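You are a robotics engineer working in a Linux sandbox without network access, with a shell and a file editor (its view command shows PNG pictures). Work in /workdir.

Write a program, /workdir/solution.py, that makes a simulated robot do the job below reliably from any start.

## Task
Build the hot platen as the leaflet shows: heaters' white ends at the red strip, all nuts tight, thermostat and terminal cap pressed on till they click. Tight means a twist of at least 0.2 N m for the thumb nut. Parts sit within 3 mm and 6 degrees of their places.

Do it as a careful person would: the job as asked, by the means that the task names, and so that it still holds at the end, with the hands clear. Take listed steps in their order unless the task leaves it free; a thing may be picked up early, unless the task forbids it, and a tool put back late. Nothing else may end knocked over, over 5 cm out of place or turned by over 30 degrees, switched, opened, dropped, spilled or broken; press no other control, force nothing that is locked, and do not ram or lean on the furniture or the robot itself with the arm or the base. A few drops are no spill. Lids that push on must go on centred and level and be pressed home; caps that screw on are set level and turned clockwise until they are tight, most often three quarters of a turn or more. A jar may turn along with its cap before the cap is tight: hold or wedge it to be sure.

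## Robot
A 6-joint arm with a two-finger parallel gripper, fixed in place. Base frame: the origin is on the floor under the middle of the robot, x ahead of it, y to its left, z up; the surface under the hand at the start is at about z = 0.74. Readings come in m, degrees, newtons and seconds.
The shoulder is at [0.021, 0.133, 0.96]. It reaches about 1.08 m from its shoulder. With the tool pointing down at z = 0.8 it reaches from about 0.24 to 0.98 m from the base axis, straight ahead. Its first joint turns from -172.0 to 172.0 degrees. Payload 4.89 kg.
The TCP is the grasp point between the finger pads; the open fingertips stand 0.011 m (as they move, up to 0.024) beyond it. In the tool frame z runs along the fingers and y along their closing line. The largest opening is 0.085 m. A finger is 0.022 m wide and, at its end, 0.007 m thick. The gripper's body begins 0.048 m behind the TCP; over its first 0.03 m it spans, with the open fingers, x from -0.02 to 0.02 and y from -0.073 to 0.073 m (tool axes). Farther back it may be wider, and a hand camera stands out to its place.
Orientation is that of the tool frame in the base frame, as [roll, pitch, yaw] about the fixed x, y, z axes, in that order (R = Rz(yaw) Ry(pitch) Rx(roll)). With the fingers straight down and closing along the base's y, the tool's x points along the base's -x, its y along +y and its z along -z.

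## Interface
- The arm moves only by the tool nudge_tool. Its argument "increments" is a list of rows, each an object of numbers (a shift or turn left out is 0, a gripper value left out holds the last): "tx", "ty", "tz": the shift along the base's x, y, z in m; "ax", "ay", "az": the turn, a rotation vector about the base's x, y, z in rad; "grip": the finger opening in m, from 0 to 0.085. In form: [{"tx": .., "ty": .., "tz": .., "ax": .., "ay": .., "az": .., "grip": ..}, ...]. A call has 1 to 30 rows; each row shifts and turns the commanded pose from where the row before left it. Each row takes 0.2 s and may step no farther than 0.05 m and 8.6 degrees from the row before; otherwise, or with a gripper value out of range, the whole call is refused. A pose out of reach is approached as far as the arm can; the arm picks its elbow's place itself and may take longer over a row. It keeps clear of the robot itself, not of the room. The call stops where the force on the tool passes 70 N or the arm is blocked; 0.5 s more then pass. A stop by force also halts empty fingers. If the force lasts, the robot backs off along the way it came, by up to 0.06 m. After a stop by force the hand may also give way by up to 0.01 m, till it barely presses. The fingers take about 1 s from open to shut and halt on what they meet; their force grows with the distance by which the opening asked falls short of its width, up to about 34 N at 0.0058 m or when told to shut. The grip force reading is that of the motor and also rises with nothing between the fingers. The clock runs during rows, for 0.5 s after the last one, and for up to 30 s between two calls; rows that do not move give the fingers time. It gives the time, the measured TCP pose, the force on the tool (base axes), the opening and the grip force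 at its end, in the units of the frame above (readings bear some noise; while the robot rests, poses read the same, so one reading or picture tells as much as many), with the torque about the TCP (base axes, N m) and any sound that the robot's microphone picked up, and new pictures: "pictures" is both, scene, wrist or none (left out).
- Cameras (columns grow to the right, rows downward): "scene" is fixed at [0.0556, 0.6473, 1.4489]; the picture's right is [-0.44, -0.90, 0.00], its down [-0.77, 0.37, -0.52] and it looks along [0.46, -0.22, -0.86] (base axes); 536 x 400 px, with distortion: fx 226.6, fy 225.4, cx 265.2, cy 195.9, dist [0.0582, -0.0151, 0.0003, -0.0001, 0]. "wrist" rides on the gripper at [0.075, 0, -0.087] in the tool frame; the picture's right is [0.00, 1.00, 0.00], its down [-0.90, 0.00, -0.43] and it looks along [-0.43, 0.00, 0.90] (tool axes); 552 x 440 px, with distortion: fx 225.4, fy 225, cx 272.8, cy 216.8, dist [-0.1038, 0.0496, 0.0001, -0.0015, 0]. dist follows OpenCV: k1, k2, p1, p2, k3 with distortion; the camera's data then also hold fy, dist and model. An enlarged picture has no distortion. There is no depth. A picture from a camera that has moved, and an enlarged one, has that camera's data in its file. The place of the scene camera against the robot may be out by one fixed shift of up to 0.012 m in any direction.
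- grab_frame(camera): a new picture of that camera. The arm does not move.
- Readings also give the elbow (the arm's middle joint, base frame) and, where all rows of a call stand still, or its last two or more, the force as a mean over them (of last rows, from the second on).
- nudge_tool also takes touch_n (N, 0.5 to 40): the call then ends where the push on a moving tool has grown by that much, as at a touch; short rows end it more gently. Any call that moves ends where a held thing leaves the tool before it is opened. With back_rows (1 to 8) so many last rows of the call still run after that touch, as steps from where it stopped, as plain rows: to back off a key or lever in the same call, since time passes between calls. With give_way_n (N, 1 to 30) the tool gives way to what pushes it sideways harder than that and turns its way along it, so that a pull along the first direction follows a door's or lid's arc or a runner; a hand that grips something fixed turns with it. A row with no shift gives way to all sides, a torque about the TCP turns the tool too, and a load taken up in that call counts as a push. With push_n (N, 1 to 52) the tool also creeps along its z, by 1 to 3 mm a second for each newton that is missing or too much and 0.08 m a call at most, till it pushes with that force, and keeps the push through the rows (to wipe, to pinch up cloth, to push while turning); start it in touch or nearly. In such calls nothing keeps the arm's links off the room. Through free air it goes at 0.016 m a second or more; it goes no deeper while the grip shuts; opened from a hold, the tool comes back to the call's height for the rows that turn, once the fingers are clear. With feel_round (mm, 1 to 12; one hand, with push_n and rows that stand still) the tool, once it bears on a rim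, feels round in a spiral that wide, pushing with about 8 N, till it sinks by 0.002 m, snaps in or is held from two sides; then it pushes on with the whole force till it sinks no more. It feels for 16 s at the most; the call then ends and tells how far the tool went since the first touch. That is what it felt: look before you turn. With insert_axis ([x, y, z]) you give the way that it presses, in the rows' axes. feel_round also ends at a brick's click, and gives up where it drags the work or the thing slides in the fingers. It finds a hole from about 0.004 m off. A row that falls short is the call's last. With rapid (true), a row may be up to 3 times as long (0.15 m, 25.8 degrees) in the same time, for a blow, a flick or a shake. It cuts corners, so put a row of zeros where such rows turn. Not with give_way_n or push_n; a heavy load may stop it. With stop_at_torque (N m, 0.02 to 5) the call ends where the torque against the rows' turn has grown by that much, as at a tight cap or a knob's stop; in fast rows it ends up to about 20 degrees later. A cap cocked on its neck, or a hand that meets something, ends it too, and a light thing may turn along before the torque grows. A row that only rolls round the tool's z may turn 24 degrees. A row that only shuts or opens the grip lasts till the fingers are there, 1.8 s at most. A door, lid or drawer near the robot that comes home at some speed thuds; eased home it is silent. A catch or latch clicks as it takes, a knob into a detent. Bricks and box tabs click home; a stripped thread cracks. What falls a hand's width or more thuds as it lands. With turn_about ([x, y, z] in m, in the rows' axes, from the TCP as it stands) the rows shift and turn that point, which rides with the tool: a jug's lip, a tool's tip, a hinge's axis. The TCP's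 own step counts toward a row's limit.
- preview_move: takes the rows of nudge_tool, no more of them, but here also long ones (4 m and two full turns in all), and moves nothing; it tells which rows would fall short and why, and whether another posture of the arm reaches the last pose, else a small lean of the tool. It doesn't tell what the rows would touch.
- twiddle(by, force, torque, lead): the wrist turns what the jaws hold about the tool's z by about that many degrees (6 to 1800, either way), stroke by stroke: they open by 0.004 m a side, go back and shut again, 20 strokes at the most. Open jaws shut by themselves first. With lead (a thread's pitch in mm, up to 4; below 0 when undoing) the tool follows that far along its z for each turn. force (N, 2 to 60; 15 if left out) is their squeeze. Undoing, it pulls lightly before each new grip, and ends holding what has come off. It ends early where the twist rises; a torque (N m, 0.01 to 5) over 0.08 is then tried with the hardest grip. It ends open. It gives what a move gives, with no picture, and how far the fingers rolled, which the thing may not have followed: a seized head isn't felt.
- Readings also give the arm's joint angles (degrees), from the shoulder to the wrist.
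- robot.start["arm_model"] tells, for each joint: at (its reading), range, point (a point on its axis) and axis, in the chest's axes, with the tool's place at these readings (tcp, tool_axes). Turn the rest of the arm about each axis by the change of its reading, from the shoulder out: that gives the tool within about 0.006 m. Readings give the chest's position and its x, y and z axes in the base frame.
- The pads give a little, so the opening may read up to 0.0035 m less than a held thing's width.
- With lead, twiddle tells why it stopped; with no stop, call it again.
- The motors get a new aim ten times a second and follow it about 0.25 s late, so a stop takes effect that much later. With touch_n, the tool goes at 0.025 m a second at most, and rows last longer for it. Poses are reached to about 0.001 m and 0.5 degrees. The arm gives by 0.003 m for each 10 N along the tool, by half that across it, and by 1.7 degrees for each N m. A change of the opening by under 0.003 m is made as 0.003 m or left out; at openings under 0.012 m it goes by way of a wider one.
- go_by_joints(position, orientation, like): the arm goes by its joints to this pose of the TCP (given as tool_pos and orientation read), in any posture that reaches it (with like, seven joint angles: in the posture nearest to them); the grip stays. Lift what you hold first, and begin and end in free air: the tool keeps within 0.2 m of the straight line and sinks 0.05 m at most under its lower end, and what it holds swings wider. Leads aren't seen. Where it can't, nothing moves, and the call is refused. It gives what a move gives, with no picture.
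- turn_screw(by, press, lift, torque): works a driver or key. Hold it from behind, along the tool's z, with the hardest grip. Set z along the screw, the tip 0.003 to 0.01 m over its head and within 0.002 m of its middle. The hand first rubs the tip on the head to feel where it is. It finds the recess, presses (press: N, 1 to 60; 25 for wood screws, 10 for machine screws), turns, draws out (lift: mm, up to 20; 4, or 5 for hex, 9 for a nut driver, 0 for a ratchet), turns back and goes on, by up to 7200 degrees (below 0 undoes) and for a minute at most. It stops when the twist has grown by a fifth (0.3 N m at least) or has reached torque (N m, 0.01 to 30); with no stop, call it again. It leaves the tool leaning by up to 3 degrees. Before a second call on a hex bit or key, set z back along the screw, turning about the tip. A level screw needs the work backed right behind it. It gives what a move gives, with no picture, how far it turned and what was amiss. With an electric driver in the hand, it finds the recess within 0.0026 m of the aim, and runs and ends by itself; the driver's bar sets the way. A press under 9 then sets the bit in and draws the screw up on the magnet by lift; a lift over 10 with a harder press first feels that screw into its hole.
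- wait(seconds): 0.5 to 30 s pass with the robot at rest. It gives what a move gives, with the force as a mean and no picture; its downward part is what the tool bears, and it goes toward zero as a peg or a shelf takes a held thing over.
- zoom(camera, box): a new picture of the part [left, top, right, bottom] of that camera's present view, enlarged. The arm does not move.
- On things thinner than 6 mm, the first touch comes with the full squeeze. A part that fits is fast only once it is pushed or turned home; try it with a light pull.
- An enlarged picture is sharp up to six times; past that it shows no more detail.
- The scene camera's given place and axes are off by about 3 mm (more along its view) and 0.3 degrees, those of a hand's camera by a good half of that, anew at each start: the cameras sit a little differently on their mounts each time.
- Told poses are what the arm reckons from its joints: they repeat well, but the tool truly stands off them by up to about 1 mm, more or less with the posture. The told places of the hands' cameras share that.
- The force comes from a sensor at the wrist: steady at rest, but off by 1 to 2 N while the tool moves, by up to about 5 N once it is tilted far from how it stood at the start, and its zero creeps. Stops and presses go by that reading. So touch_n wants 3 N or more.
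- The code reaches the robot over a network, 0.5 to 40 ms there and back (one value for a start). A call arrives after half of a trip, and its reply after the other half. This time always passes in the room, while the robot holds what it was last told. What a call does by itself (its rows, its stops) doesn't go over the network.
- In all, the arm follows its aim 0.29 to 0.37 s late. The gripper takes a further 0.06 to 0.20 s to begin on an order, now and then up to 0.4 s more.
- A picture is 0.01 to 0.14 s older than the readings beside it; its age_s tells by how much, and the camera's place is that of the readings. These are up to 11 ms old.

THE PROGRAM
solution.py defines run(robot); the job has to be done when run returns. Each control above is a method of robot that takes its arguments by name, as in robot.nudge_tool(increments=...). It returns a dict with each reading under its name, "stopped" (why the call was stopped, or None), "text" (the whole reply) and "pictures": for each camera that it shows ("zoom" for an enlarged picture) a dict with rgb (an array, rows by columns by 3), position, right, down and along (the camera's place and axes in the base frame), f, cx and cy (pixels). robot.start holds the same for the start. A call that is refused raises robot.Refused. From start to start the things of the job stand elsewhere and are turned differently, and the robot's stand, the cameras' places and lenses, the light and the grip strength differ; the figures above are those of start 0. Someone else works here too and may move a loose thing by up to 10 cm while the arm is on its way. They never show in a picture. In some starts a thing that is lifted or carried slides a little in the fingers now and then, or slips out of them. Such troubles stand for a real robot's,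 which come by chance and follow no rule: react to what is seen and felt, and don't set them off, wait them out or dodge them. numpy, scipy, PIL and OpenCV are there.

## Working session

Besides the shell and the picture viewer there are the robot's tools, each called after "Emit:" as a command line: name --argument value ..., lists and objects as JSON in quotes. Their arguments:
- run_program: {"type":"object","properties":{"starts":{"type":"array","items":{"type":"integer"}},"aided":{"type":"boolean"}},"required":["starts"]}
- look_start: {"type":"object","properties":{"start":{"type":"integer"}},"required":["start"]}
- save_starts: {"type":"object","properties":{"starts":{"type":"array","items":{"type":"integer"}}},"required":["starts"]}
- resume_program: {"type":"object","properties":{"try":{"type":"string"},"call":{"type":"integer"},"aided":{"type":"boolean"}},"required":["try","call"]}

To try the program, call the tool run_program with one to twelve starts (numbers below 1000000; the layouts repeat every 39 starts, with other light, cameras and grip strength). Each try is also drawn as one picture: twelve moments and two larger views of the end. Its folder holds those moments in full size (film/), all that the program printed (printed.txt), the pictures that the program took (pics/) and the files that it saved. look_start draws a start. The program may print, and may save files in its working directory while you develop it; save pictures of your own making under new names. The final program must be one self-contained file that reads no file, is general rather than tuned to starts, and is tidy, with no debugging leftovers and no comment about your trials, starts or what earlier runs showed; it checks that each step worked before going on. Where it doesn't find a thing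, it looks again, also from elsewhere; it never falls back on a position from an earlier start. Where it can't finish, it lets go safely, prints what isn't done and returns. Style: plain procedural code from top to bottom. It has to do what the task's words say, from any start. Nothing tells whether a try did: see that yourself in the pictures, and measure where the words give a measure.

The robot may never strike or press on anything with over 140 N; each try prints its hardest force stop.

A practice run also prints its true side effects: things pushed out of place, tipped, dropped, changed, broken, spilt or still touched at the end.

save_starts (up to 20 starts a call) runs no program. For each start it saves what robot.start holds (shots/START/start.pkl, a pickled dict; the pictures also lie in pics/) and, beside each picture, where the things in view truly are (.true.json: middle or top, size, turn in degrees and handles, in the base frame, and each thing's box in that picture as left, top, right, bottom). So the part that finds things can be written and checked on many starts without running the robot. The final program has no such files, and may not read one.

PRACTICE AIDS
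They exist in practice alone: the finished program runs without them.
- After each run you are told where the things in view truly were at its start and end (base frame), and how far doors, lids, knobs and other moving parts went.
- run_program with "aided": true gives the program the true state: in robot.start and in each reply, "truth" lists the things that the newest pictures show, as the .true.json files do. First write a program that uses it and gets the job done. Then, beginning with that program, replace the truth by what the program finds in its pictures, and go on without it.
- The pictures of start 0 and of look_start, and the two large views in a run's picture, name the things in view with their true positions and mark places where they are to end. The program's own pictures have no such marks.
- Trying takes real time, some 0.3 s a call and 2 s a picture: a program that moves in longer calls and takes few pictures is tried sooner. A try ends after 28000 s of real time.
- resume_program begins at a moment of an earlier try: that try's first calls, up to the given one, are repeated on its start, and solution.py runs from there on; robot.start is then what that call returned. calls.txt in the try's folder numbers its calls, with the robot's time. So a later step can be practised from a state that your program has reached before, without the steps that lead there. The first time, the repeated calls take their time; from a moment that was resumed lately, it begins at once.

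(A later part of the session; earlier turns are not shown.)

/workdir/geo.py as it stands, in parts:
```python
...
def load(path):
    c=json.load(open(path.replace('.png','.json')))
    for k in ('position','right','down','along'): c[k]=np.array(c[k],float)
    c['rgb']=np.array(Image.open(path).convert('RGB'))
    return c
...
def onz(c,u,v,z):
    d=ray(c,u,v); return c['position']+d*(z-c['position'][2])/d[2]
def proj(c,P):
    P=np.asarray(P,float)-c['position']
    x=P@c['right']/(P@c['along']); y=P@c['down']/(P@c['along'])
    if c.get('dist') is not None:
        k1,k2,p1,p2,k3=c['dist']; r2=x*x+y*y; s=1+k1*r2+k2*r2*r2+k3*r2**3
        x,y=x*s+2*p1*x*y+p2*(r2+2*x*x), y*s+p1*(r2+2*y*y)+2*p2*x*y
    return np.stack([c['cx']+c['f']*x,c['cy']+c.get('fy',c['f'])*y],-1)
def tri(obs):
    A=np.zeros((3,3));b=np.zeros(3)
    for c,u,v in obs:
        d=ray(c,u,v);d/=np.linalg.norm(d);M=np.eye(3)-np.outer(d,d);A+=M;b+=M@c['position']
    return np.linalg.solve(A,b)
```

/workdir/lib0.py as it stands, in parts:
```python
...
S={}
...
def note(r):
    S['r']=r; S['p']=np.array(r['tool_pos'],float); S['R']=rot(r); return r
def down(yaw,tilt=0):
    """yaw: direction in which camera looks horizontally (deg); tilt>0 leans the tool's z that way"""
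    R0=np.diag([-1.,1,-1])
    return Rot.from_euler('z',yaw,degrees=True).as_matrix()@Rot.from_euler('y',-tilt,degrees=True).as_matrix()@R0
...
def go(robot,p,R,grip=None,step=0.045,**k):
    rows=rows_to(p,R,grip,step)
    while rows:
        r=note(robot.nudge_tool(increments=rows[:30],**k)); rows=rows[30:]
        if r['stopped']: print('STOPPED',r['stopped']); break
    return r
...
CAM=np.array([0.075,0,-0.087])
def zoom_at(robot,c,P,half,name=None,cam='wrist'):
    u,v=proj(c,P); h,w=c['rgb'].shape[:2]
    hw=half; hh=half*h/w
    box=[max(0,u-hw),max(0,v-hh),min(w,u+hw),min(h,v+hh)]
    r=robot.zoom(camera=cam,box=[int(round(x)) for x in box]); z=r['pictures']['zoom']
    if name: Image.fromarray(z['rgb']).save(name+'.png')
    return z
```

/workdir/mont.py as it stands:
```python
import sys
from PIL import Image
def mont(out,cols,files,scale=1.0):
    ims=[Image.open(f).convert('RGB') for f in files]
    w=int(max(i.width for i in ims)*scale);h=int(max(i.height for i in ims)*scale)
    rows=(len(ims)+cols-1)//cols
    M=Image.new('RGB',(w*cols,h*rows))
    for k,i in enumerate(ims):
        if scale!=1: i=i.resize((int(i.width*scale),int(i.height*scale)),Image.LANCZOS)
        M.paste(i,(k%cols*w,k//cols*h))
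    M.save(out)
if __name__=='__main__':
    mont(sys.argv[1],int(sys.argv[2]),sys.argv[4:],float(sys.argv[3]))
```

```bash
cd /workdir; cat > /tmp/ba.py <<'EOF'
from geo import *
from scipy.optimize import least_squares
from scipy.spatial.transform import Rotation as Rot
R='runs/004_start1/pics/'
c0=load(R+'016_zoom.png');c1=load(R+'019_zoom.png');c2=load(R+'023_zoom.png');c3=load(R+'026_zoom.png');c4=load(R+'030_zoom.png')
F={
'studA':[(c0,124,81),(c1,624-552,141),(c2,133,873-443),(c3,715-552,838-443),(c4,656-552,721-443)],
'studB':[(c0,478,79),(c2,66,509-443),(c3,593-552,698-443),(c4,1053-552,723-443)],
'studC':[(c1,677-552,398),(c2,384,874-443),(c3,913-552,836-443),(c4,716-552,810-443)],
'studD':[(c2,436,509-443),(c3,1000-552,698-443),(c4,978-552,811-443)],
'sock':[(c0,296.5,172.5),(c1,853.5-552,181),(c2,217,664-443),(c3,767-552,683-443),(c4,849-552,660.5-443)],
'pin':[(c0,297,250),(c1,852-552,265),(c2,306,668-443),(c3,855-552,688-443),(c4,846-552,707-443)],
'cornA':[(c0,140,75),(c1,647-552,45),(c4,641-552,557-443)],
'cornB':[(c0,450,75),(c1,1063-552,43),(c2,72,458-443),(c3,567-552,505-443),(c4,1064-552,556-443)],
'cornD':[(c2,448,458-443),(c3,1040-552,503-443),(c0,450,348)],
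'redC':[(c0,188,350),(c1,741-552,346),(c2,406,763-443)],
'redD':[(c0,405,349),(c1,960-552,343),(c2,441,530-443),(c3,1014-552,584-443)],
}
def fix(c,x):
    M=np.stack([c['right'],c['down'],c['along']],1)
    M2=M@Rot.from_rotvec(x[3:6]).as_matrix()
    return dict(c,position=c['position']+M@x[:3],right=M2[:,0],down=M2[:,1],along=M2[:,2])
def res(x):
    out=[]
    for k,v in F.items():
        o=[(fix(c,x),u,w) for c,u,w in v]; p=tri(o)
        for c,u,w in o: out+=list(proj(c,p)-(u,w))
    return np.r_[out,x[:3]/.002*.5,x[3:6]/.003*.5]
s=least_squares(res,np.zeros(6),x_scale=.001); x=s.x; print(x[:3]*1e3,np.degrees(x[3:]),np.std(s.fun))
P={k:tri([(fix(c,x),u,w) for c,u,w in v]) for k,v in F.items()}
C=sum(P['stud'+k] for k in 'ABCD')/4
ex=(P['studA']+P['studC']-P['studB']-P['studD']);ex[2]=0;ex/=np.linalg.norm(ex);ey=np.cross([0,0,1],ex)
print(C,ex,ey)
f=lambda p:np.round([(p-C)@ex*1e3,(p-C)@ey*1e3,(p[2]-.74)*1e3],1)
for k,p in P.items(): print(k,f(p),[float(np.round(np.linalg.norm(proj(fix(c,x),p)-(u,v)),1)) for c,u,v in F[k]])
c0=fix(c0,x)
for u in (190,221,246,277,314,345,371,402): print(f(onz(c0,u,94,.766)),f(onz(c0,u,152,.766)),f(onz(c0,u,271,.766)),f(onz(c0,u,329,.766)))
print(f(onz(c0,187,73,.766)),f(onz(c0,404,85,.766)),f(onz(c0,188,337,.766)))
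EOF
PYTHONPATH=. python3 /tmp/ba.py
```

```text
Traceback (most recent call last):
  File "/tmp/ba.py", line 1, in <module>
    from geo import *
  File "/workdir/geo.py", line 1, in <module>
    import numpy as np, json, cv2
ModuleNotFoundError: No module named 'cv2'
```

```bash
cd /workdir; echo $PYTHONPATH; cp /tmp/ba.py ba0.py; python3 ba0.py
```

```text
[-1.60611539 -3.28693873  1.53262684] [-0.04890691 -0.01659102 -0.37979655] 0.7618254903012587
[0.60127536 0.41757618 0.81736837] [ 0.71466046 -0.69947153  0.        ] [ 0.69947153  0.71466046 -0.        ]
studA [ 71.5 -51.6  77.4] [0.9, 0.3, 1.8, 1.5, 0.9]
studB [-71.3 -51.9  77.3] [1.0, 1.2, 1.4, 1.8]
studC [71.1 51.6 77.5] [2.3, 1.5, 3.1, 0.7]
studD [-71.3  51.9  77.3] [0.5, 0.8, 0.2]
sock [ -0.1 -19.7  27.8] [0.2, 1.1, 0.9, 0.5, 0.3]
pin [ 0.1 19.8 30.8] [0.5, 0.6, 0.7, 0.7, 0.8]
cornA [ 83.3 -73.9  16. ] [0.4, 1.1, 1.2]
cornB [-83.5 -73.3  14.9] [0.7, 0.7, 0.3, 0.4, 1.2]
cornD [-83.5  74.1  14.8] [1.2, 1.0, 1.2]
redC [56.7 72.6 23.6] [0.3, 0.3, 0.3]
redD [-57.3  72.4  23. ] [0.7, 1.7, 0.5, 1.2]
[ 54.5 -60.7  26. ] [ 54.7 -30.8  26. ] [55.1 30.8 26. ] [55.3 61.  26. ]
[ 38.5 -60.6  26. ] [ 38.7 -30.7  26. ] [39.1 30.9 26. ] [39.2 61.  26. ]
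[ 25.6 -60.5  26. ] [ 25.8 -30.7  26. ] [26.1 30.9 26. ] [26.3 61.1 26. ]
[  9.6 -60.5  26. ] [  9.8 -30.6  26. ] [10. 31. 26.] [10.2 61.2 26. ]
[ -9.5 -60.4  26. ] [ -9.4 -30.5  26. ] [-9.2 31.1 26. ] [-9.  61.2 26. ]
[-25.5 -60.3  26. ] [-25.4 -30.4  26. ] [-25.2  31.2  26. ] [-25.1  61.3  26. ]
[-38.9 -60.2  26. ] [-38.8 -30.4  26. ] [-38.7  31.2  26. ] [-38.6  61.4  26. ]
[-54.9 -60.2  26. ] [-54.9 -30.3  26. ] [-54.8  31.3  26. ] [-54.7  61.4  26. ]
[ 56.  -71.5  26. ] [-55.9 -64.8  26. ] [56.4 65.1 26. ]
```

```bash
cd /workdir
cat lib0.py > solution.py; cat >> solution.py <<'EOF'
import time
def run(robot):
    note(robot.start); t0=time.time()
    parts=[('nut',(.507,.304,.747),.03),('cap',(.641,.125,.749),.03),('spacer',(.726,.277,.747),.03),('cover',(.918,.156,.767),.13),('thermo',(.767,.507,.749),.03),
      ('holder',(.6796,.5415,.745),.05),('tray',(.494,.60,.755),.12),('heat',(.463,.704,.75),.1),('block',(.378,.872,.746),.1),('bar',(.387,.52,.745),.1),('sensor',(.457,.433,.754),.03)]
    for n,C,sz in parts:
        C=np.array(C); b=np.degrees(np.arctan2(C[1],C[0]))
        for k,(yaw,tilt,h) in enumerate([(b,-25 if np.hypot(*C[:2])<.8 else -5,.24),(b+30,25,.29 if sz>.05 else .26)]):
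            R=down(yaw,tilt); al=R@np.array([-.43,0,.9])
            p=C-al*h-R@CAM
            r=go(robot,p,R,pictures='none'); 
            print(n,k,np.round((S['p']-p)*1e3,1),np.round(np.degrees(Rot.from_matrix(S['R']@R.T).as_rotvec()),2),r['clock'],round(time.time()-t0,1))
            c=dict(robot.start['pictures']['wrist'],position=S['p']+S['R']@CAM,right=S['R']@[0,1,0],down=S['R']@[-.903,0,-.43],along=S['R']@[-.43,0,.903])
            zoom_at(robot,c,C,max(46,sz/h*225*1.1),'%s%d'%(n,k))
EOF
```

```text
(no output)
```

Emit:
run_program --starts '[1]'

```text
start 1: the program ran to its end; ended at 51 s after 44 calls; force stops 0; side effects: none; picture: runs/005_start1/film.png
truly, at the start (base frame, m): cartridge heater middle [0.463, 0.704, 0.75], turned -179.0 degrees; cartridge heater middle [0.483, 0.616, 0.758], turned -53.0 degrees; cartridge heater middle [0.504, 0.587, 0.758], turned -53.0 degrees; cartridge heater middle [0.526, 0.558, 0.758], turned -53.0 degrees; heat sensor middle [0.457, 0.433, 0.754], turned 39.0 degrees; copper clamp bar middle [0.387, 0.52, 0.745], turned -39.0 degrees; insulating block middle [0.387, 0.683, 0.746], turned 41.0 degrees; copper clamp bar middle [0.391, 0.388, 0.745], turned 119.0 degrees; insulating block middle [0.378, 0.872, 0.746], turned 175.0 degrees; platen cover middle [0.918, 0.156, 0.767], turned 75.0 degrees; white spacer middle [0.781, 0.286, 0.747], turned 84.0 degrees; white spacer middle [0.769, 0.441, 0.747], turned -165.0 degrees; white spacer middle [0.626, 0.646, 0.747], turned -113.0 degrees; white spacer middle [0.726, 0.277, 0.747], turned 42.0 degrees; safety thermostat middle [0.767, 0.507, 0.749], turned -173.0 degrees; terminal cap middle [0.641, 0.125, 0.749], turned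 9.0 degrees
truly, at the end (base frame, m): cartridge heater middle [0.463, 0.704, 0.75], turned -179.0 degrees; cartridge heater middle [0.483, 0.616, 0.758], turned -53.0 degrees; cartridge heater middle [0.504, 0.587, 0.758], turned -53.0 degrees; cartridge heater middle [0.526, 0.558, 0.758], turned -53.0 degrees; heat sensor middle [0.457, 0.433, 0.754], turned 39.0 degrees; copper clamp bar middle [0.387, 0.52, 0.745], turned -39.0 degrees; insulating block middle [0.387, 0.683, 0.746], turned 41.0 degrees; copper clamp bar middle [0.391, 0.388, 0.745], turned 119.0 degrees; insulating block middle [0.378, 0.872, 0.746], turned 175.0 degrees; platen cover middle [0.918, 0.156, 0.767], turned 75.0 degrees; white spacer middle [0.769, 0.441, 0.747], turned -165.0 degrees; white spacer middle [0.626, 0.646, 0.747], turned -113.0 degrees; safety thermostat middle [0.767, 0.507, 0.749], turned -173.0 degrees; thumb nut middle [0.507, 0.304, 0.747], turned -75.0 degrees; thumb nut middle [0.72, 0.37, 0.747], turned -113.0 degrees; thumb nut middle [0.788, 0.393, 0.747], turned -168.0 degrees
nut 0 [-0.2 -0.1 -0.6] [-0.21 -0.01 -0.06] 1.8 1.2
nut 1 [-0.  -0.5  0.3] [0.35 0.01 0.14] 4.2 3.7
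cap 0 [-0.4  0.8 -0. ] [-0.08  0.39 -0.13] 6.8 6.0
cap 1 [0.4 0.6 0.2] [-0.01 -0.4   0.04] 9.1 8.5
spacer 0 [-0.7  0.3 -0.4] [ 0.05  0.13 -0.03] 11.4 10.6
spacer 1 [ 0.9 -0.4  1.2] [-0.21  0.06 -0.03] 13.8 12.8
cover 0 [-0.7  0.5 -0.4] [-0.16 -0.23 -0.13] 15.9 15.3
cover 1 [ 0.4 -0.3  0.3] [0.2  0.04 0.24] 17.9 17.2
thermo 0 [ 0.4  1.4 -0.4] [-0.14  0.03 -0.06] 20.8 19.8
thermo 1 [-0.2 -1.1  0.1] [0.   0.   0.13] 22.8 22.3
holder 0 [ 0.4  0.9 -1. ] [-0.02 -0.14 -0.24] 24.6 24.1
holder 1 [-0.4 -0.8  0.7] [-0.   -0.    0.25] 26.7 26.1
tray 0 [-0.1  1.  -0.9] [-0.12 -0.14 -0.05] 28.8 28.6
tray 1 [ 0.3 -0.1  0.3] [0.21 0.06 0.31] 31.2 30.9
heat 0 [ 0.5 -0.   0.3] [-0.33 -0.14 -0.14] 33.8 33.2
heat 1 [-0.  -0.1 -0.2] [0.01 0.18 0.12] 36.6 36.0
block 0 [  4.7 -17.2  -0.5] [ 1.87 -0.46  1.21] 39.1 38.3
block 1 [ 0.2 -0.3 -0.1] [0.19 0.11 0.08] 41.0 40.5
bar 0 [ 0.  -0.   0.7] [-0.16  0.12 -0.14] 43.5 42.7
bar 1 [ 0.5  0.2 -0.4] [ 0.18 -0.2   0.07] 45.9 44.9
sensor 0 [-1.2  0.4  0.2] [-0.2  -0.05 -0.37] 48.3 47.6
sensor 1 [ 0.4 -0.5  0.3] [-0.08 -0.26  0.32] 50.6 49.8
```

```bash
cd /workdir; R=$(ls -d runs/*|tail -1); cat $R/printed.txt; python3 mont.py pics/m1.png 4 .66 $R/{nut,cap,spacer,thermo,holder,sensor}{0,1}.png; python3 mont.py pics/m2.png 3 .9 $R/{cover,tray,heat,block}{0,1}.png $R/bar0.png
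```

```text
nut 0 [-0.2 -0.1 -0.6] [-0.21 -0.01 -0.06] 1.8 1.2
nut 1 [-0.  -0.5  0.3] [0.35 0.01 0.14] 4.2 3.7
cap 0 [-0.4  0.8 -0. ] [-0.08  0.39 -0.13] 6.8 6.0
cap 1 [0.4 0.6 0.2] [-0.01 -0.4   0.04] 9.1 8.5
spacer 0 [-0.7  0.3 -0.4] [ 0.05  0.13 -0.03] 11.4 10.6
spacer 1 [ 0.9 -0.4  1.2] [-0.21  0.06 -0.03] 13.8 12.8
cover 0 [-0.7  0.5 -0.4] [-0.16 -0.23 -0.13] 15.9 15.3
cover 1 [ 0.4 -0.3  0.3] [0.2  0.04 0.24] 17.9 17.2
thermo 0 [ 0.4  1.4 -0.4] [-0.14  0.03 -0.06] 20.8 19.8
thermo 1 [-0.2 -1.1  0.1] [0.   0.   0.13] 22.8 22.3
holder 0 [ 0.4  0.9 -1. ] [-0.02 -0.14 -0.24] 24.6 24.1
holder 1 [-0.4 -0.8  0.7] [-0.   -0.    0.25] 26.7 26.1
tray 0 [-0.1  1.  -0.9] [-0.12 -0.14 -0.05] 28.8 28.6
tray 1 [ 0.3 -0.1  0.3] [0.21 0.06 0.31] 31.2 30.9
heat 0 [ 0.5 -0.   0.3] [-0.33 -0.14 -0.14] 33.8 33.2
heat 1 [-0.  -0.1 -0.2] [0.01 0.18 0.12] 36.6 36.0
block 0 [  4.7 -17.2  -0.5] [ 1.87 -0.46  1.21] 39.1 38.3
block 1 [ 0.2 -0.3 -0.1] [0.19 0.11 0.08] 41.0 40.5
bar 0 [ 0.  -0.   0.7] [-0.16  0.12 -0.14] 43.5 42.7
bar 1 [ 0.5  0.2 -0.4] [ 0.18 -0.2   0.07] 45.9 44.9
sensor 0 [-1.2  0.4  0.2] [-0.2  -0.05 -0.37] 48.3 47.6
sensor 1 [ 0.4 -0.5  0.3] [-0.08 -0.26  0.32] 50.6 49.8
```

View /workdir/pics/m1.png

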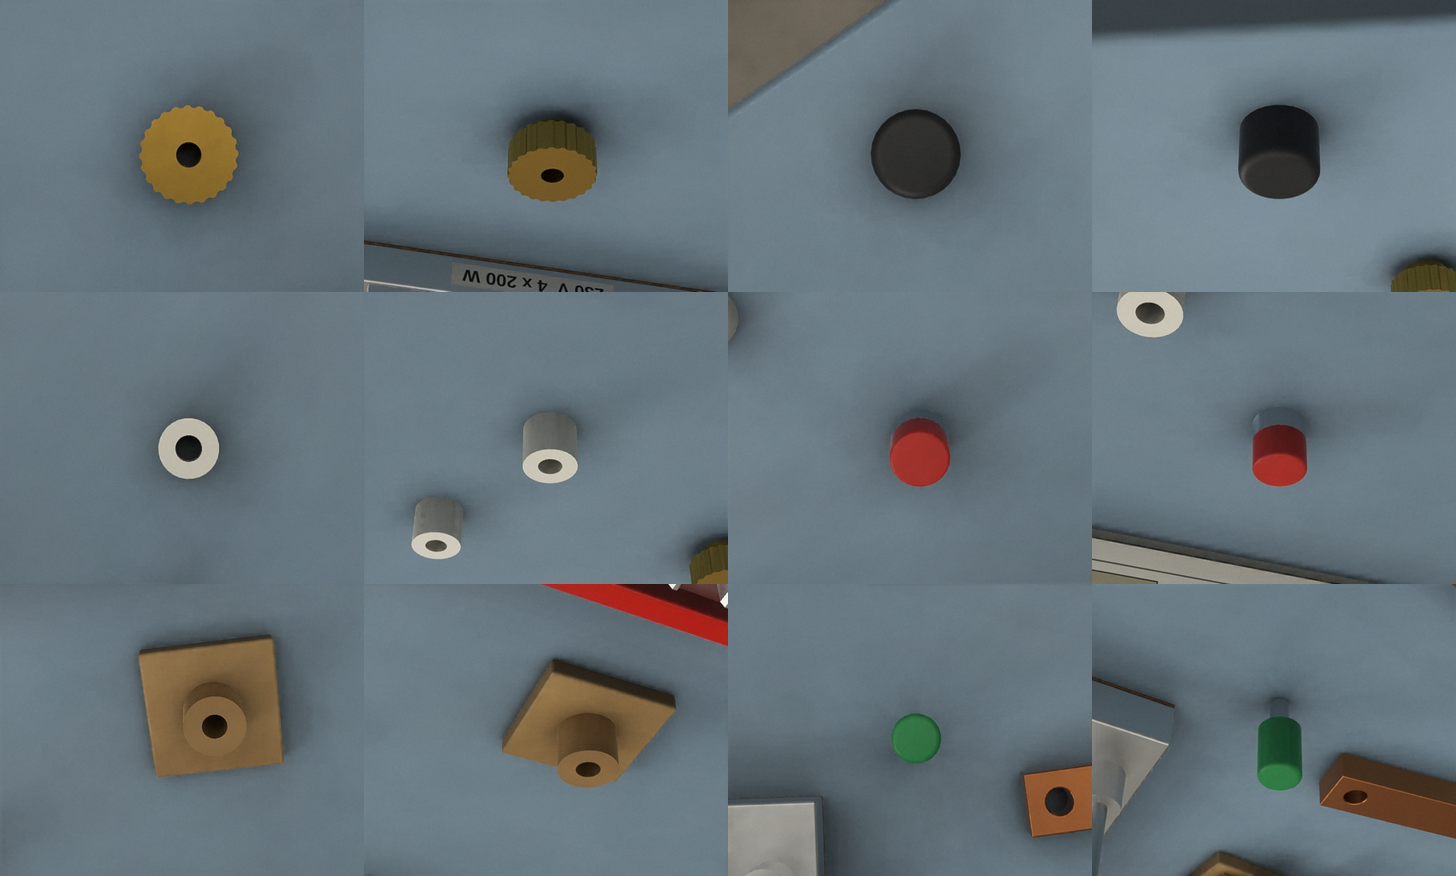

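View /workdir/pics/m2.png

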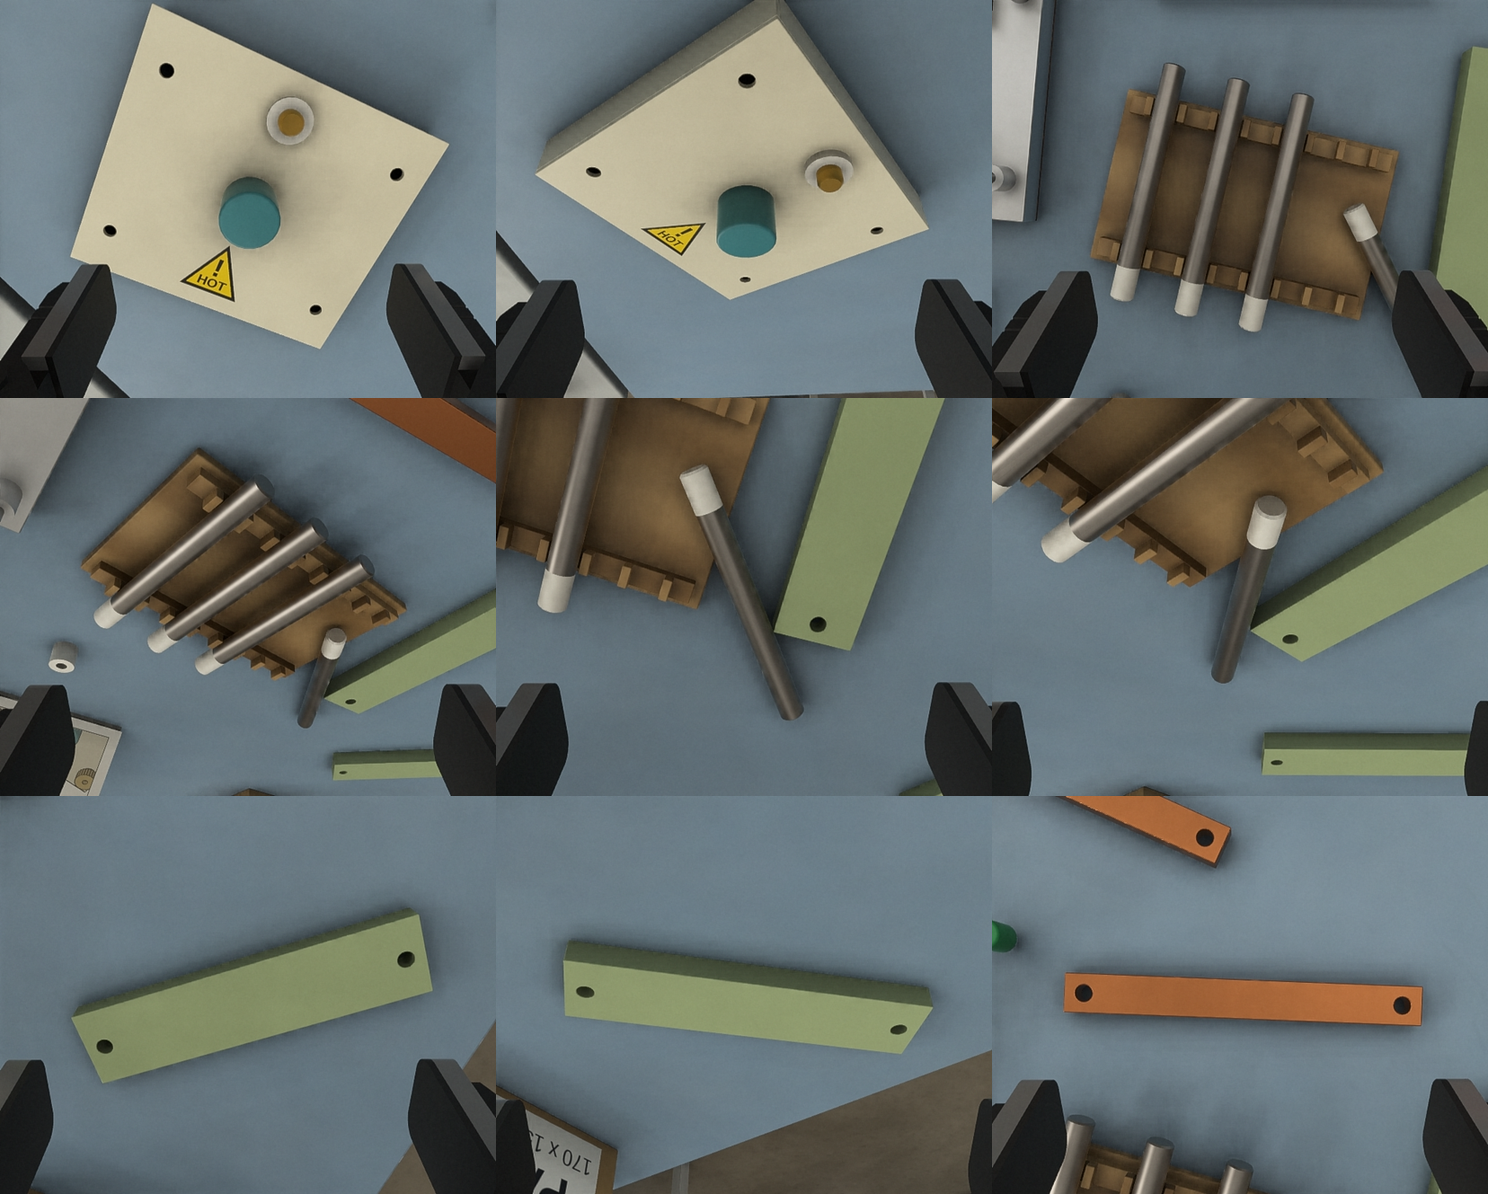

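```bash
cd /workdir; cat lib0.py > solution.py; cat >> solution.py <<'EOF'
def err(p,R): return np.round((S['p']-p)*1e3,2),np.round(np.degrees(Rot.from_matrix(S['R']@R.T).as_rotvec()),2)
def cam(robot): return dict(robot.start['pictures']['wrist'],position=S['p']+S['R']@CAM,right=S['R']@[0,1,0],down=S['R']@[-.903,0,-.43],along=S['R']@[-.43,0,.903])
def run(robot):
    note(robot.start)
    R=down(20); p=np.array([.55,.22,.80])
    r=go(robot,p,R); print('A',err(p,R),r['clock'])
    for k in range(2):
        r=note(robot.nudge_tool(increments=[{}])); print('still',err(p,R),r['clock'])
    for k in range(4):
        r=go(robot,p,R); print('corr',err(p,R),r['clock'])
    for k in range(6):
        r=note(robot.nudge_tool(increments=[{'tx':0.0002}])); print('step',err(p,R))
    for k in range(6):
        r=note(robot.nudge_tool(increments=[{'tx':-0.0002}])); print('step',err(p,R))
    for k in range(4):
        r=note(robot.nudge_tool(increments=[{'tx':0.02*(-1)**k}])); print('big',err(p,R))
    for w in (.085,.05,.03,.016,.0):
        r=go(robot,[.55,.22,.775],R,grip=w); r=note(robot.nudge_tool(increments=[{'grip':w}]))
        r=note(robot.nudge_tool(increments=[{'tz':-.002}]*15,touch_n=4)); print(w,r['gripper_width'],r['tool_pos'],r['force'],r['stopped'],r['clock'])
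        if w in (.085,.03):
            print(r['text'])
            zoom_at(robot,robot.start['pictures']['scene'],S['p']+[0,0,.07],44,'grip%d'%(w*1000),'scene')
        r=go(robot,[.55,.22,.80],R)
        robot.grab_frame(camera='wrist')
    parts=[('nut',(.507,.304,.747),.025,20,.003),('cap',(.641,.125,.749),.024,20,.004),('spacer',(.726,.277,.747),.016,-60,.003),('thermo',(.767,.507,.749),.016,60,.008),
      ('sensor',(.457,.433,.754),.013,135,.018),('bar',(.387,.52,.745),.018,-39,.002),('heater',(.504,.587,.758),.012,37,.014),('cover',(.918,.156,.767),.03,-15,.034)]
    for n,C,w,yaw,tip in parts:
        R=down(yaw); C=np.array(C)
        go(robot,[*S['p'][:2],.87],S['R']); go(robot,[*C[:2],.87],R,grip=w+.012); go(robot,[*C[:2],.87],R)
        go(robot,[*C[:2],.74+.024+tip],R,step=.02)
        r=note(robot.nudge_tool(increments=[{'grip':0}])); print(n,r['gripper_width'],r['grip_force'],r['force'],r['clock'])
        go(robot,[*C[:2],.74+.024+tip+.04],R,step=.02); r=note(robot.wait(seconds=.5)); print(n,r['gripper_width'],r['grip_force'],r['force'],r['moment'])
        if n in('bar','heater','cover'): robot.grab_frame(camera='wrist'); z=robot.zoom(camera='wrist',box=[0,0,552,440])['pictures']['zoom']; Image.fromarray(z['rgb']).save(n+'.png'); print(z['f'],z['cx'],z['cy'],z['rgb'].shape)
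        else: zoom_at(robot,cam(robot),S['p']+[0,0,-.02],60,n)
        go(robot,[*C[:2],.74+.024+tip],R,step=.02)
        r=note(robot.nudge_tool(increments=[{'grip':w+.012}]))
    go(robot,[*S['p'][:2],.87],S['R'])
EOF
```

```text
(no output)
```

Emit:
run_program --starts '[1]'

```text
start 1: the program ran to its end; ended at 147 s after 134 calls; force stops 0; side effects: none; picture: runs/006_start1/film.png
truly, at the start (base frame, m): cartridge heater middle [0.463, 0.704, 0.75], turned -179.0 degrees; cartridge heater middle [0.483, 0.616, 0.758], turned -53.0 degrees; cartridge heater middle [0.504, 0.587, 0.758], turned -53.0 degrees; cartridge heater middle [0.526, 0.558, 0.758], turned -53.0 degrees; heat sensor middle [0.457, 0.433, 0.754], turned 39.0 degrees; copper clamp bar middle [0.387, 0.52, 0.745], turned -39.0 degrees; insulating block middle [0.387, 0.683, 0.746], turned 41.0 degrees; copper clamp bar middle [0.391, 0.388, 0.745], turned 119.0 degrees; insulating block middle [0.378, 0.872, 0.746], turned 175.0 degrees; platen cover middle [0.918, 0.156, 0.767], turned 75.0 degrees; white spacer middle [0.781, 0.286, 0.747], turned 84.0 degrees; white spacer middle [0.769, 0.441, 0.747], turned -165.0 degrees; white spacer middle [0.626, 0.646, 0.747], turned -113.0 degrees; white spacer middle [0.726, 0.277, 0.747], turned 42.0 degrees; safety thermostat middle [0.767, 0.507, 0.749], turned -173.0 degrees; terminal cap middle [0.641, 0.125, 0.749], turned 9.0 degrees
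truly, at the end (base frame, m): cartridge heater middle [0.463, 0.704, 0.75], turned -179.0 degrees; cartridge heater middle [0.483, 0.616, 0.758], turned -53.0 degrees; cartridge heater middle [0.504, 0.587, 0.758], turned -53.0 degrees; cartridge heater middle [0.526, 0.558, 0.758], turned -53.0 degrees; heat sensor middle [0.457, 0.432, 0.755], turned 39.0 degrees; copper clamp bar middle [0.387, 0.52, 0.745], turned -40.0 degrees; insulating block middle [0.387, 0.683, 0.746], turned 41.0 degrees; copper clamp bar middle [0.391, 0.388, 0.745], turned 119.0 degrees; insulating block middle [0.378, 0.872, 0.746], turned 175.0 degrees; platen cover middle [0.917, 0.155, 0.767], turned 75.0 degrees; white spacer middle [0.781, 0.286, 0.747], turned 84.0 degrees; white spacer middle [0.626, 0.646, 0.747], turned -113.0 degrees; safety thermostat middle [0.767, 0.507, 0.749], turned -175.0 degrees; terminal cap middle [0.642, 0.126, 0.749], turned 9.0 degrees; thumb nut middle [0.507, 0.304, 0.747], turned -75.0 degrees; thumb nut middle [0.666, 0.219, 0.747], turned 16.0 degrees

chest position: [0.0, -0.0, 0.96]
chest axes: [[1.0, 0.0, 0.0], [0.0, 1.0, 0.0], [0.0, 0.0, 1.0]]
stopped in row 14: the force on the tool changed by as much as was asked; the commanded pose now lies on the row's line, as far along as the tool got
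0.05 0.0504 [0.5504, 0.2198, 0.7613] [0.1, -0.1, 0.2] stopped in row 9: the force on the tool changed by as much as was asked; the commanded pose now lies on the row's line, as far along as the tool got 30.0
0.03 0.0304 [0.55, 0.2199, 0.764] [-0.3, 0.0, 1.0] stopped in row 8: the force on the tool changed by as much as was asked; the commanded pose now lies on the row's line, as far along as the tool got 35.1
clock: 35.1
tool_pos: [0.55, 0.2199, 0.764]
orientation: [179.8, 0.1, -160.0]
force: [-0.3, 0.0, 1.0]
moment: [-0.02, -0.04, 0.01]
gripper_width: 0.0304
grip_force: 0.2
joint angles: [9.6, 28.6, 0.0, 118.0, 146.7, 89.8, -10.3]
elbow: [0.2598, 0.0411, 1.333]
joints allow a turn about the tool's z of: [180.0, -160.0]
chest position: [0.0, -0.0, 0.96]
chest axes: [[1.0, 0.0, 0.0], [0.0, 1.0, 0.0], [0.0, 0.0, 1.0]]
stopped in row 8: the force on the tool changed by as much as was asked; the commanded pose now lies on the row's line, as far along as the tool got
0.016 0.0165 [0.5494, 0.2198, 0.7644] [-0.1, -0.3, 0.3] stopped in row 7: the force on the tool changed by as much as was asked; the commanded pose now lies on the row's line, as far along as the tool got 40.1
0.0 0.0 [0.5493, 0.22, 0.7642] [-0.3, -0.3, 1.0] stopped in row 8: the force on the tool changed by as much as was asked; the commanded pose now lies on the row's line, as far along as the tool got 45.2
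nut 0.0253 40.9 [0.3, 0.0, 0.4] 52.4
nut 0.0253 40.9 [0.1, 0.2, -0.4] [-0.03, 0.0, -0.01]
cap 0.0235 41.2 [-0.5, 0.2, 0.4] 63.9
cap 0.0235 41.3 [-0.2, -0.3, 0.0] [0.05, -0.03, 0.0]
spacer 0.0156 40.6 [-0.3, -0.1, 0.4] 75.9
spacer 0.0156 40.6 [-0.1, 0.0, -0.5] [-0.01, -0.02, 0.0]
thermo 0.0156 41.0 [-0.2, -0.1, 0.2] 89.0
thermo 0.0156 40.7 [0.0, -0.3, -0.6] [0.04, 0.0, 0.01]
sensor 0.0128 41.1 [0.0, -0.1, -0.1] 101.3
sensor 0.0128 40.9 [0.0, -0.1, -0.9] [0.01, -0.01, 0.0]
bar 0.018 40.9 [0.0, 0.2, 0.6] 116.1
bar 0.018 41.1 [-0.3, -0.3, -2.9] [0.05, -0.05, -0.01]
214.2 271.9 218.2 (443, 552, 3)
heater 0.0123 41.0 [-0.3, 0.3, -0.1] 128.6
heater 0.0123 41.0 [-0.2, -0.1, -1.2] [0.01, -0.04, 0.0]
214.2 271.9 218.2 (443, 552, 3)
cover 0.0341 40.7 [-0.2, -0.1, 0.2] 141.4
cover 0.0341 40.8 [-0.5, 0.0, -3.8] [0.01, -0.08, 0.0]
214.2 271.9 218.2 (443, 552, 3)
```

```bash
cd /workdir; R=$(ls -d runs/*|tail -1); head -32 $R/printed.txt; python3 mont.py pics/m1.png 4 .7 $R/{nut,cap,spacer,thermo,sensor,bar,heater,cover,grip85,grip30}.png $(ls $R/pics/*wrist.png | sed -n '4p;6p')
```

```text
A (array([0.6, 0.3, 0.1]), array([0.09, 0.03, 0.  ])) 1.8
still (array([0.6, 0. , 0.3]), array([ 0.22, -0.03, -0.1 ])) 2.6
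still (array([0.6, 0. , 0.3]), array([ 0.22, -0.03,  0.  ])) 3.4
corr (array([-0.3,  0.1,  0.4]), array([-0.32, -0.01, -0.1 ])) 4.2
corr (array([-0.3,  0.2, -0.8]), array([ 0.22, -0.03,  0.  ])) 5.0
corr (array([0.8, 0.2, 0.4]), array([ 0.22, -0.03,  0.  ])) 5.8
corr (array([-0.5, -0.8,  0.4]), array([-0.32, -0.01,  0.  ])) 6.6
step (array([-0.5, -0.8,  0.4]), array([-0.22,  0.03, -0.1 ]))
step (array([-0.5, -0.8,  0.4]), array([-0.22,  0.03, -0.1 ]))
step (array([-0.5, -0.8,  0.4]), array([-0.22,  0.03, -0.1 ]))
step (array([ 0.8, -1. , -0.5]), array([-0.22,  0.03, -0.1 ]))
step (array([ 0.8, -1. , -0.4]), array([-0.22,  0.03, -0.1 ]))
step (array([ 0.7, -1. , -0.4]), array([-0.22,  0.03, -0.1 ]))
step (array([ 0.7, -1. , -0.4]), array([-0.22,  0.03, -0.1 ]))
step (array([ 0.7, -1. , -0.4]), array([-0.22,  0.03, -0.1 ]))
step (array([ 0.7, -1. , -0.4]), array([-0.22,  0.03, -0.1 ]))
step (array([-0.4, -0.8, -0.5]), array([-0.22,  0.03, -0.1 ]))
step (array([-0.4, -0.8, -0.5]), array([-0.22,  0.03, -0.1 ]))
step (array([-0.4, -0.8, -0.5]), array([-0.22,  0.03, -0.1 ]))
big (array([19.2, -0.6, -0.7]), array([-0.26,  0.12,  0.  ]))
big (array([-0.6, -0.5, -0.3]), array([-0.28, -0.1 , -0.1 ]))
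big (array([20.2, -0.2,  0. ]), array([-0.26,  0.12,  0.  ]))
big (array([-0.3, -0.6, -0.3]), array([-0.28, -0.1 , -0.1 ]))
0.085 0.0851 [0.5497, 0.2203, 0.7511] [-0.1, -0.2, 0.5] stopped in row 14: the force on the tool changed by as much as was asked; the commanded pose now lies on the row's line, as far along as the tool got 24.4
clock: 24.4
tool_pos: [0.5497, 0.2203, 0.7511]
orientation: [-179.8, -0.1, -160.0]
force: [-0.1, -0.2, 0.5]
moment: [0.0, 0.01, 0.02]
gripper_width: 0.0851
grip_force: 0.2
joint angles: [9.8, 30.3, 0.0, 118.0, 148.3, 90.2, -10.1]
```

View /workdir/pics/m1.png

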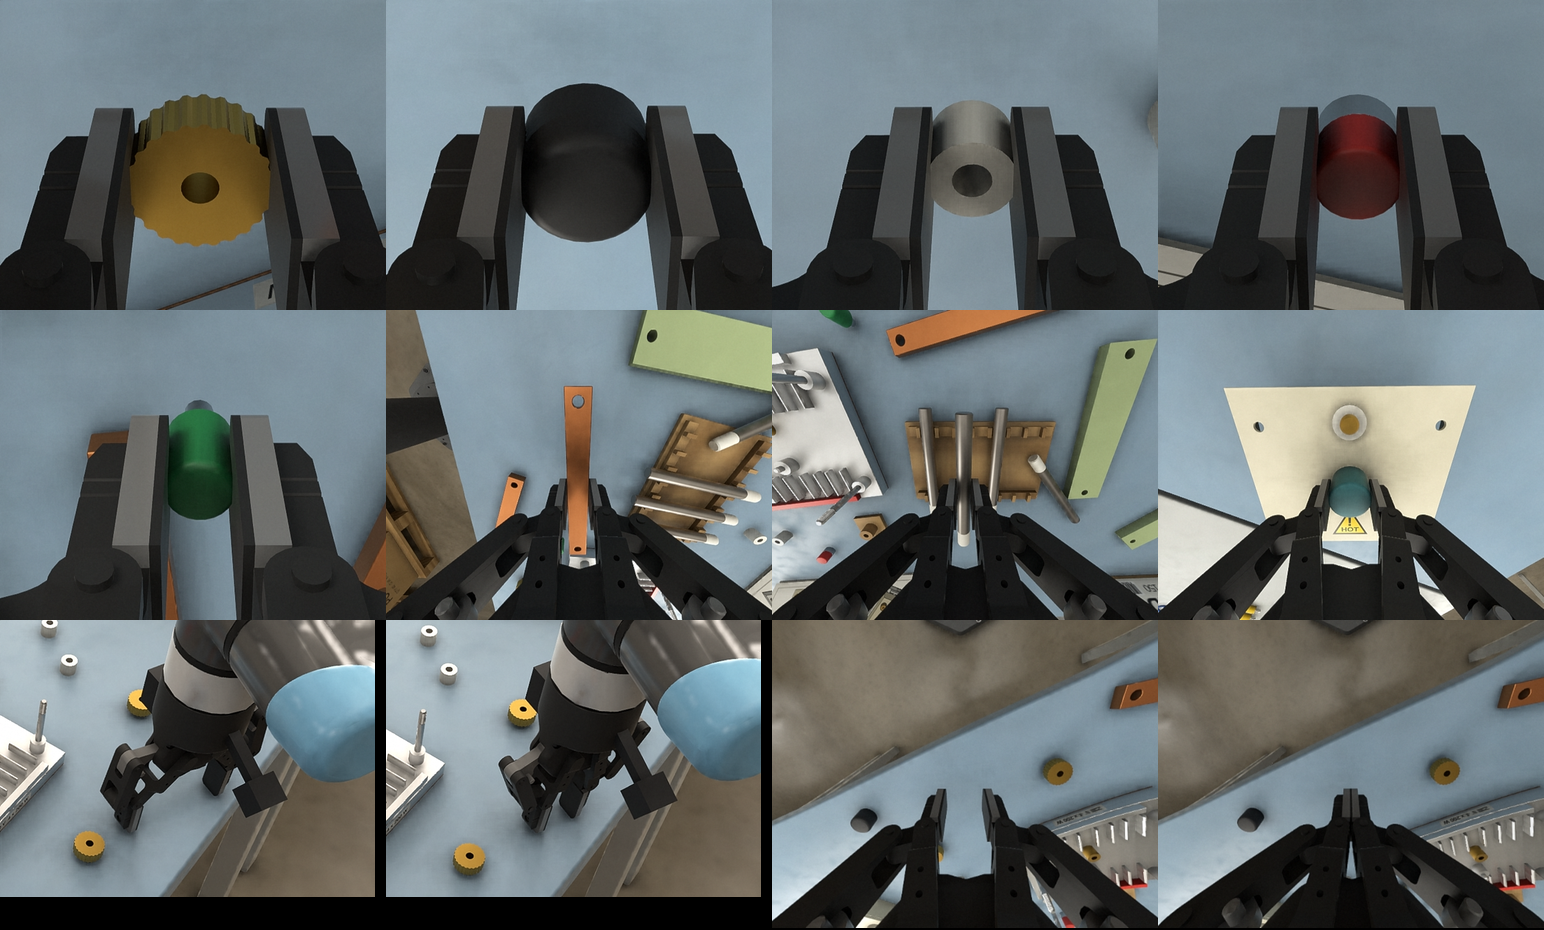

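```bash
cd /workdir
cat lib0.py > solution.py; cat >> solution.py <<'EOF'
import pickle
def cam(robot): return dict(robot.start['pictures']['wrist'],position=S['p']+S['R']@CAM,right=S['R']@[0,1,0],down=S['R']@[-.903,0,-.43],along=S['R']@[-.43,0,.903])
def run(robot):
    note(robot.start); data=[]; T={}
    def keep(r,tag):
        for t in r.get('truth',[]): T[(t['name'],tuple(np.round(t['centre'],2)))]=t
        z=r['pictures']['zoom']; data.append(dict(tag=tag,pic=z,p=S['p'],R=S['R'],truth=r.get('truth')))
    P=np.array([t['centre'] for t in robot.start['truth']]); b=np.degrees(np.arctan2(P[:,1],P[:,0]-.06)); b0=(b.min()+b.max())/2
    for rad,tilt,bs in ((.56,0,(-33,-11,11,33)),(.76,12,(30,10,-10,-30))):
        for db in bs:
            a=np.radians(b0+db); R=down(b0+db,tilt)
            go(robot,[.06+rad*np.cos(a),rad*np.sin(a),.94],R)
            keep(robot.zoom(camera='wrist',box=[0,0,552,440]),'survey')
    seen={}
    L=list(T.values()); L.sort(key=lambda t:np.arctan2(t['centre'][1],t['centre'][0]))
    for t in L:
        n=t['name']; C=np.array(t['centre'])
        odd=n=='cartridge heater' and (t['centre'][2]!=.758 or t['tilt'])
        if seen.get(n) and not odd: continue
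        if not odd: seen[n]=1
        b=np.degrees(np.arctan2(C[1],C[0]-.06)); big=max(t['size'])>.05
        far=np.hypot(C[0]-.06,C[1])>.88
        R=down(b,15 if far else 0); al=R@np.array([-.35,0,.937])
        h=.26 if big else .22
        go(robot,C-al*h-R@CAM,R)
        u,v=proj(cam(robot),C); hw=(140 if n=='platen cover' else 110) if big else 60
        keep(robot.zoom(camera='wrist',box=[int(u-hw),int(v-hw*.8),int(u+hw),int(v+hw*.8)]),n)
    pickle.dump(dict(data=data,truth=L),open('data.pkl','wb'))
EOF
```

```text
(no output)
```

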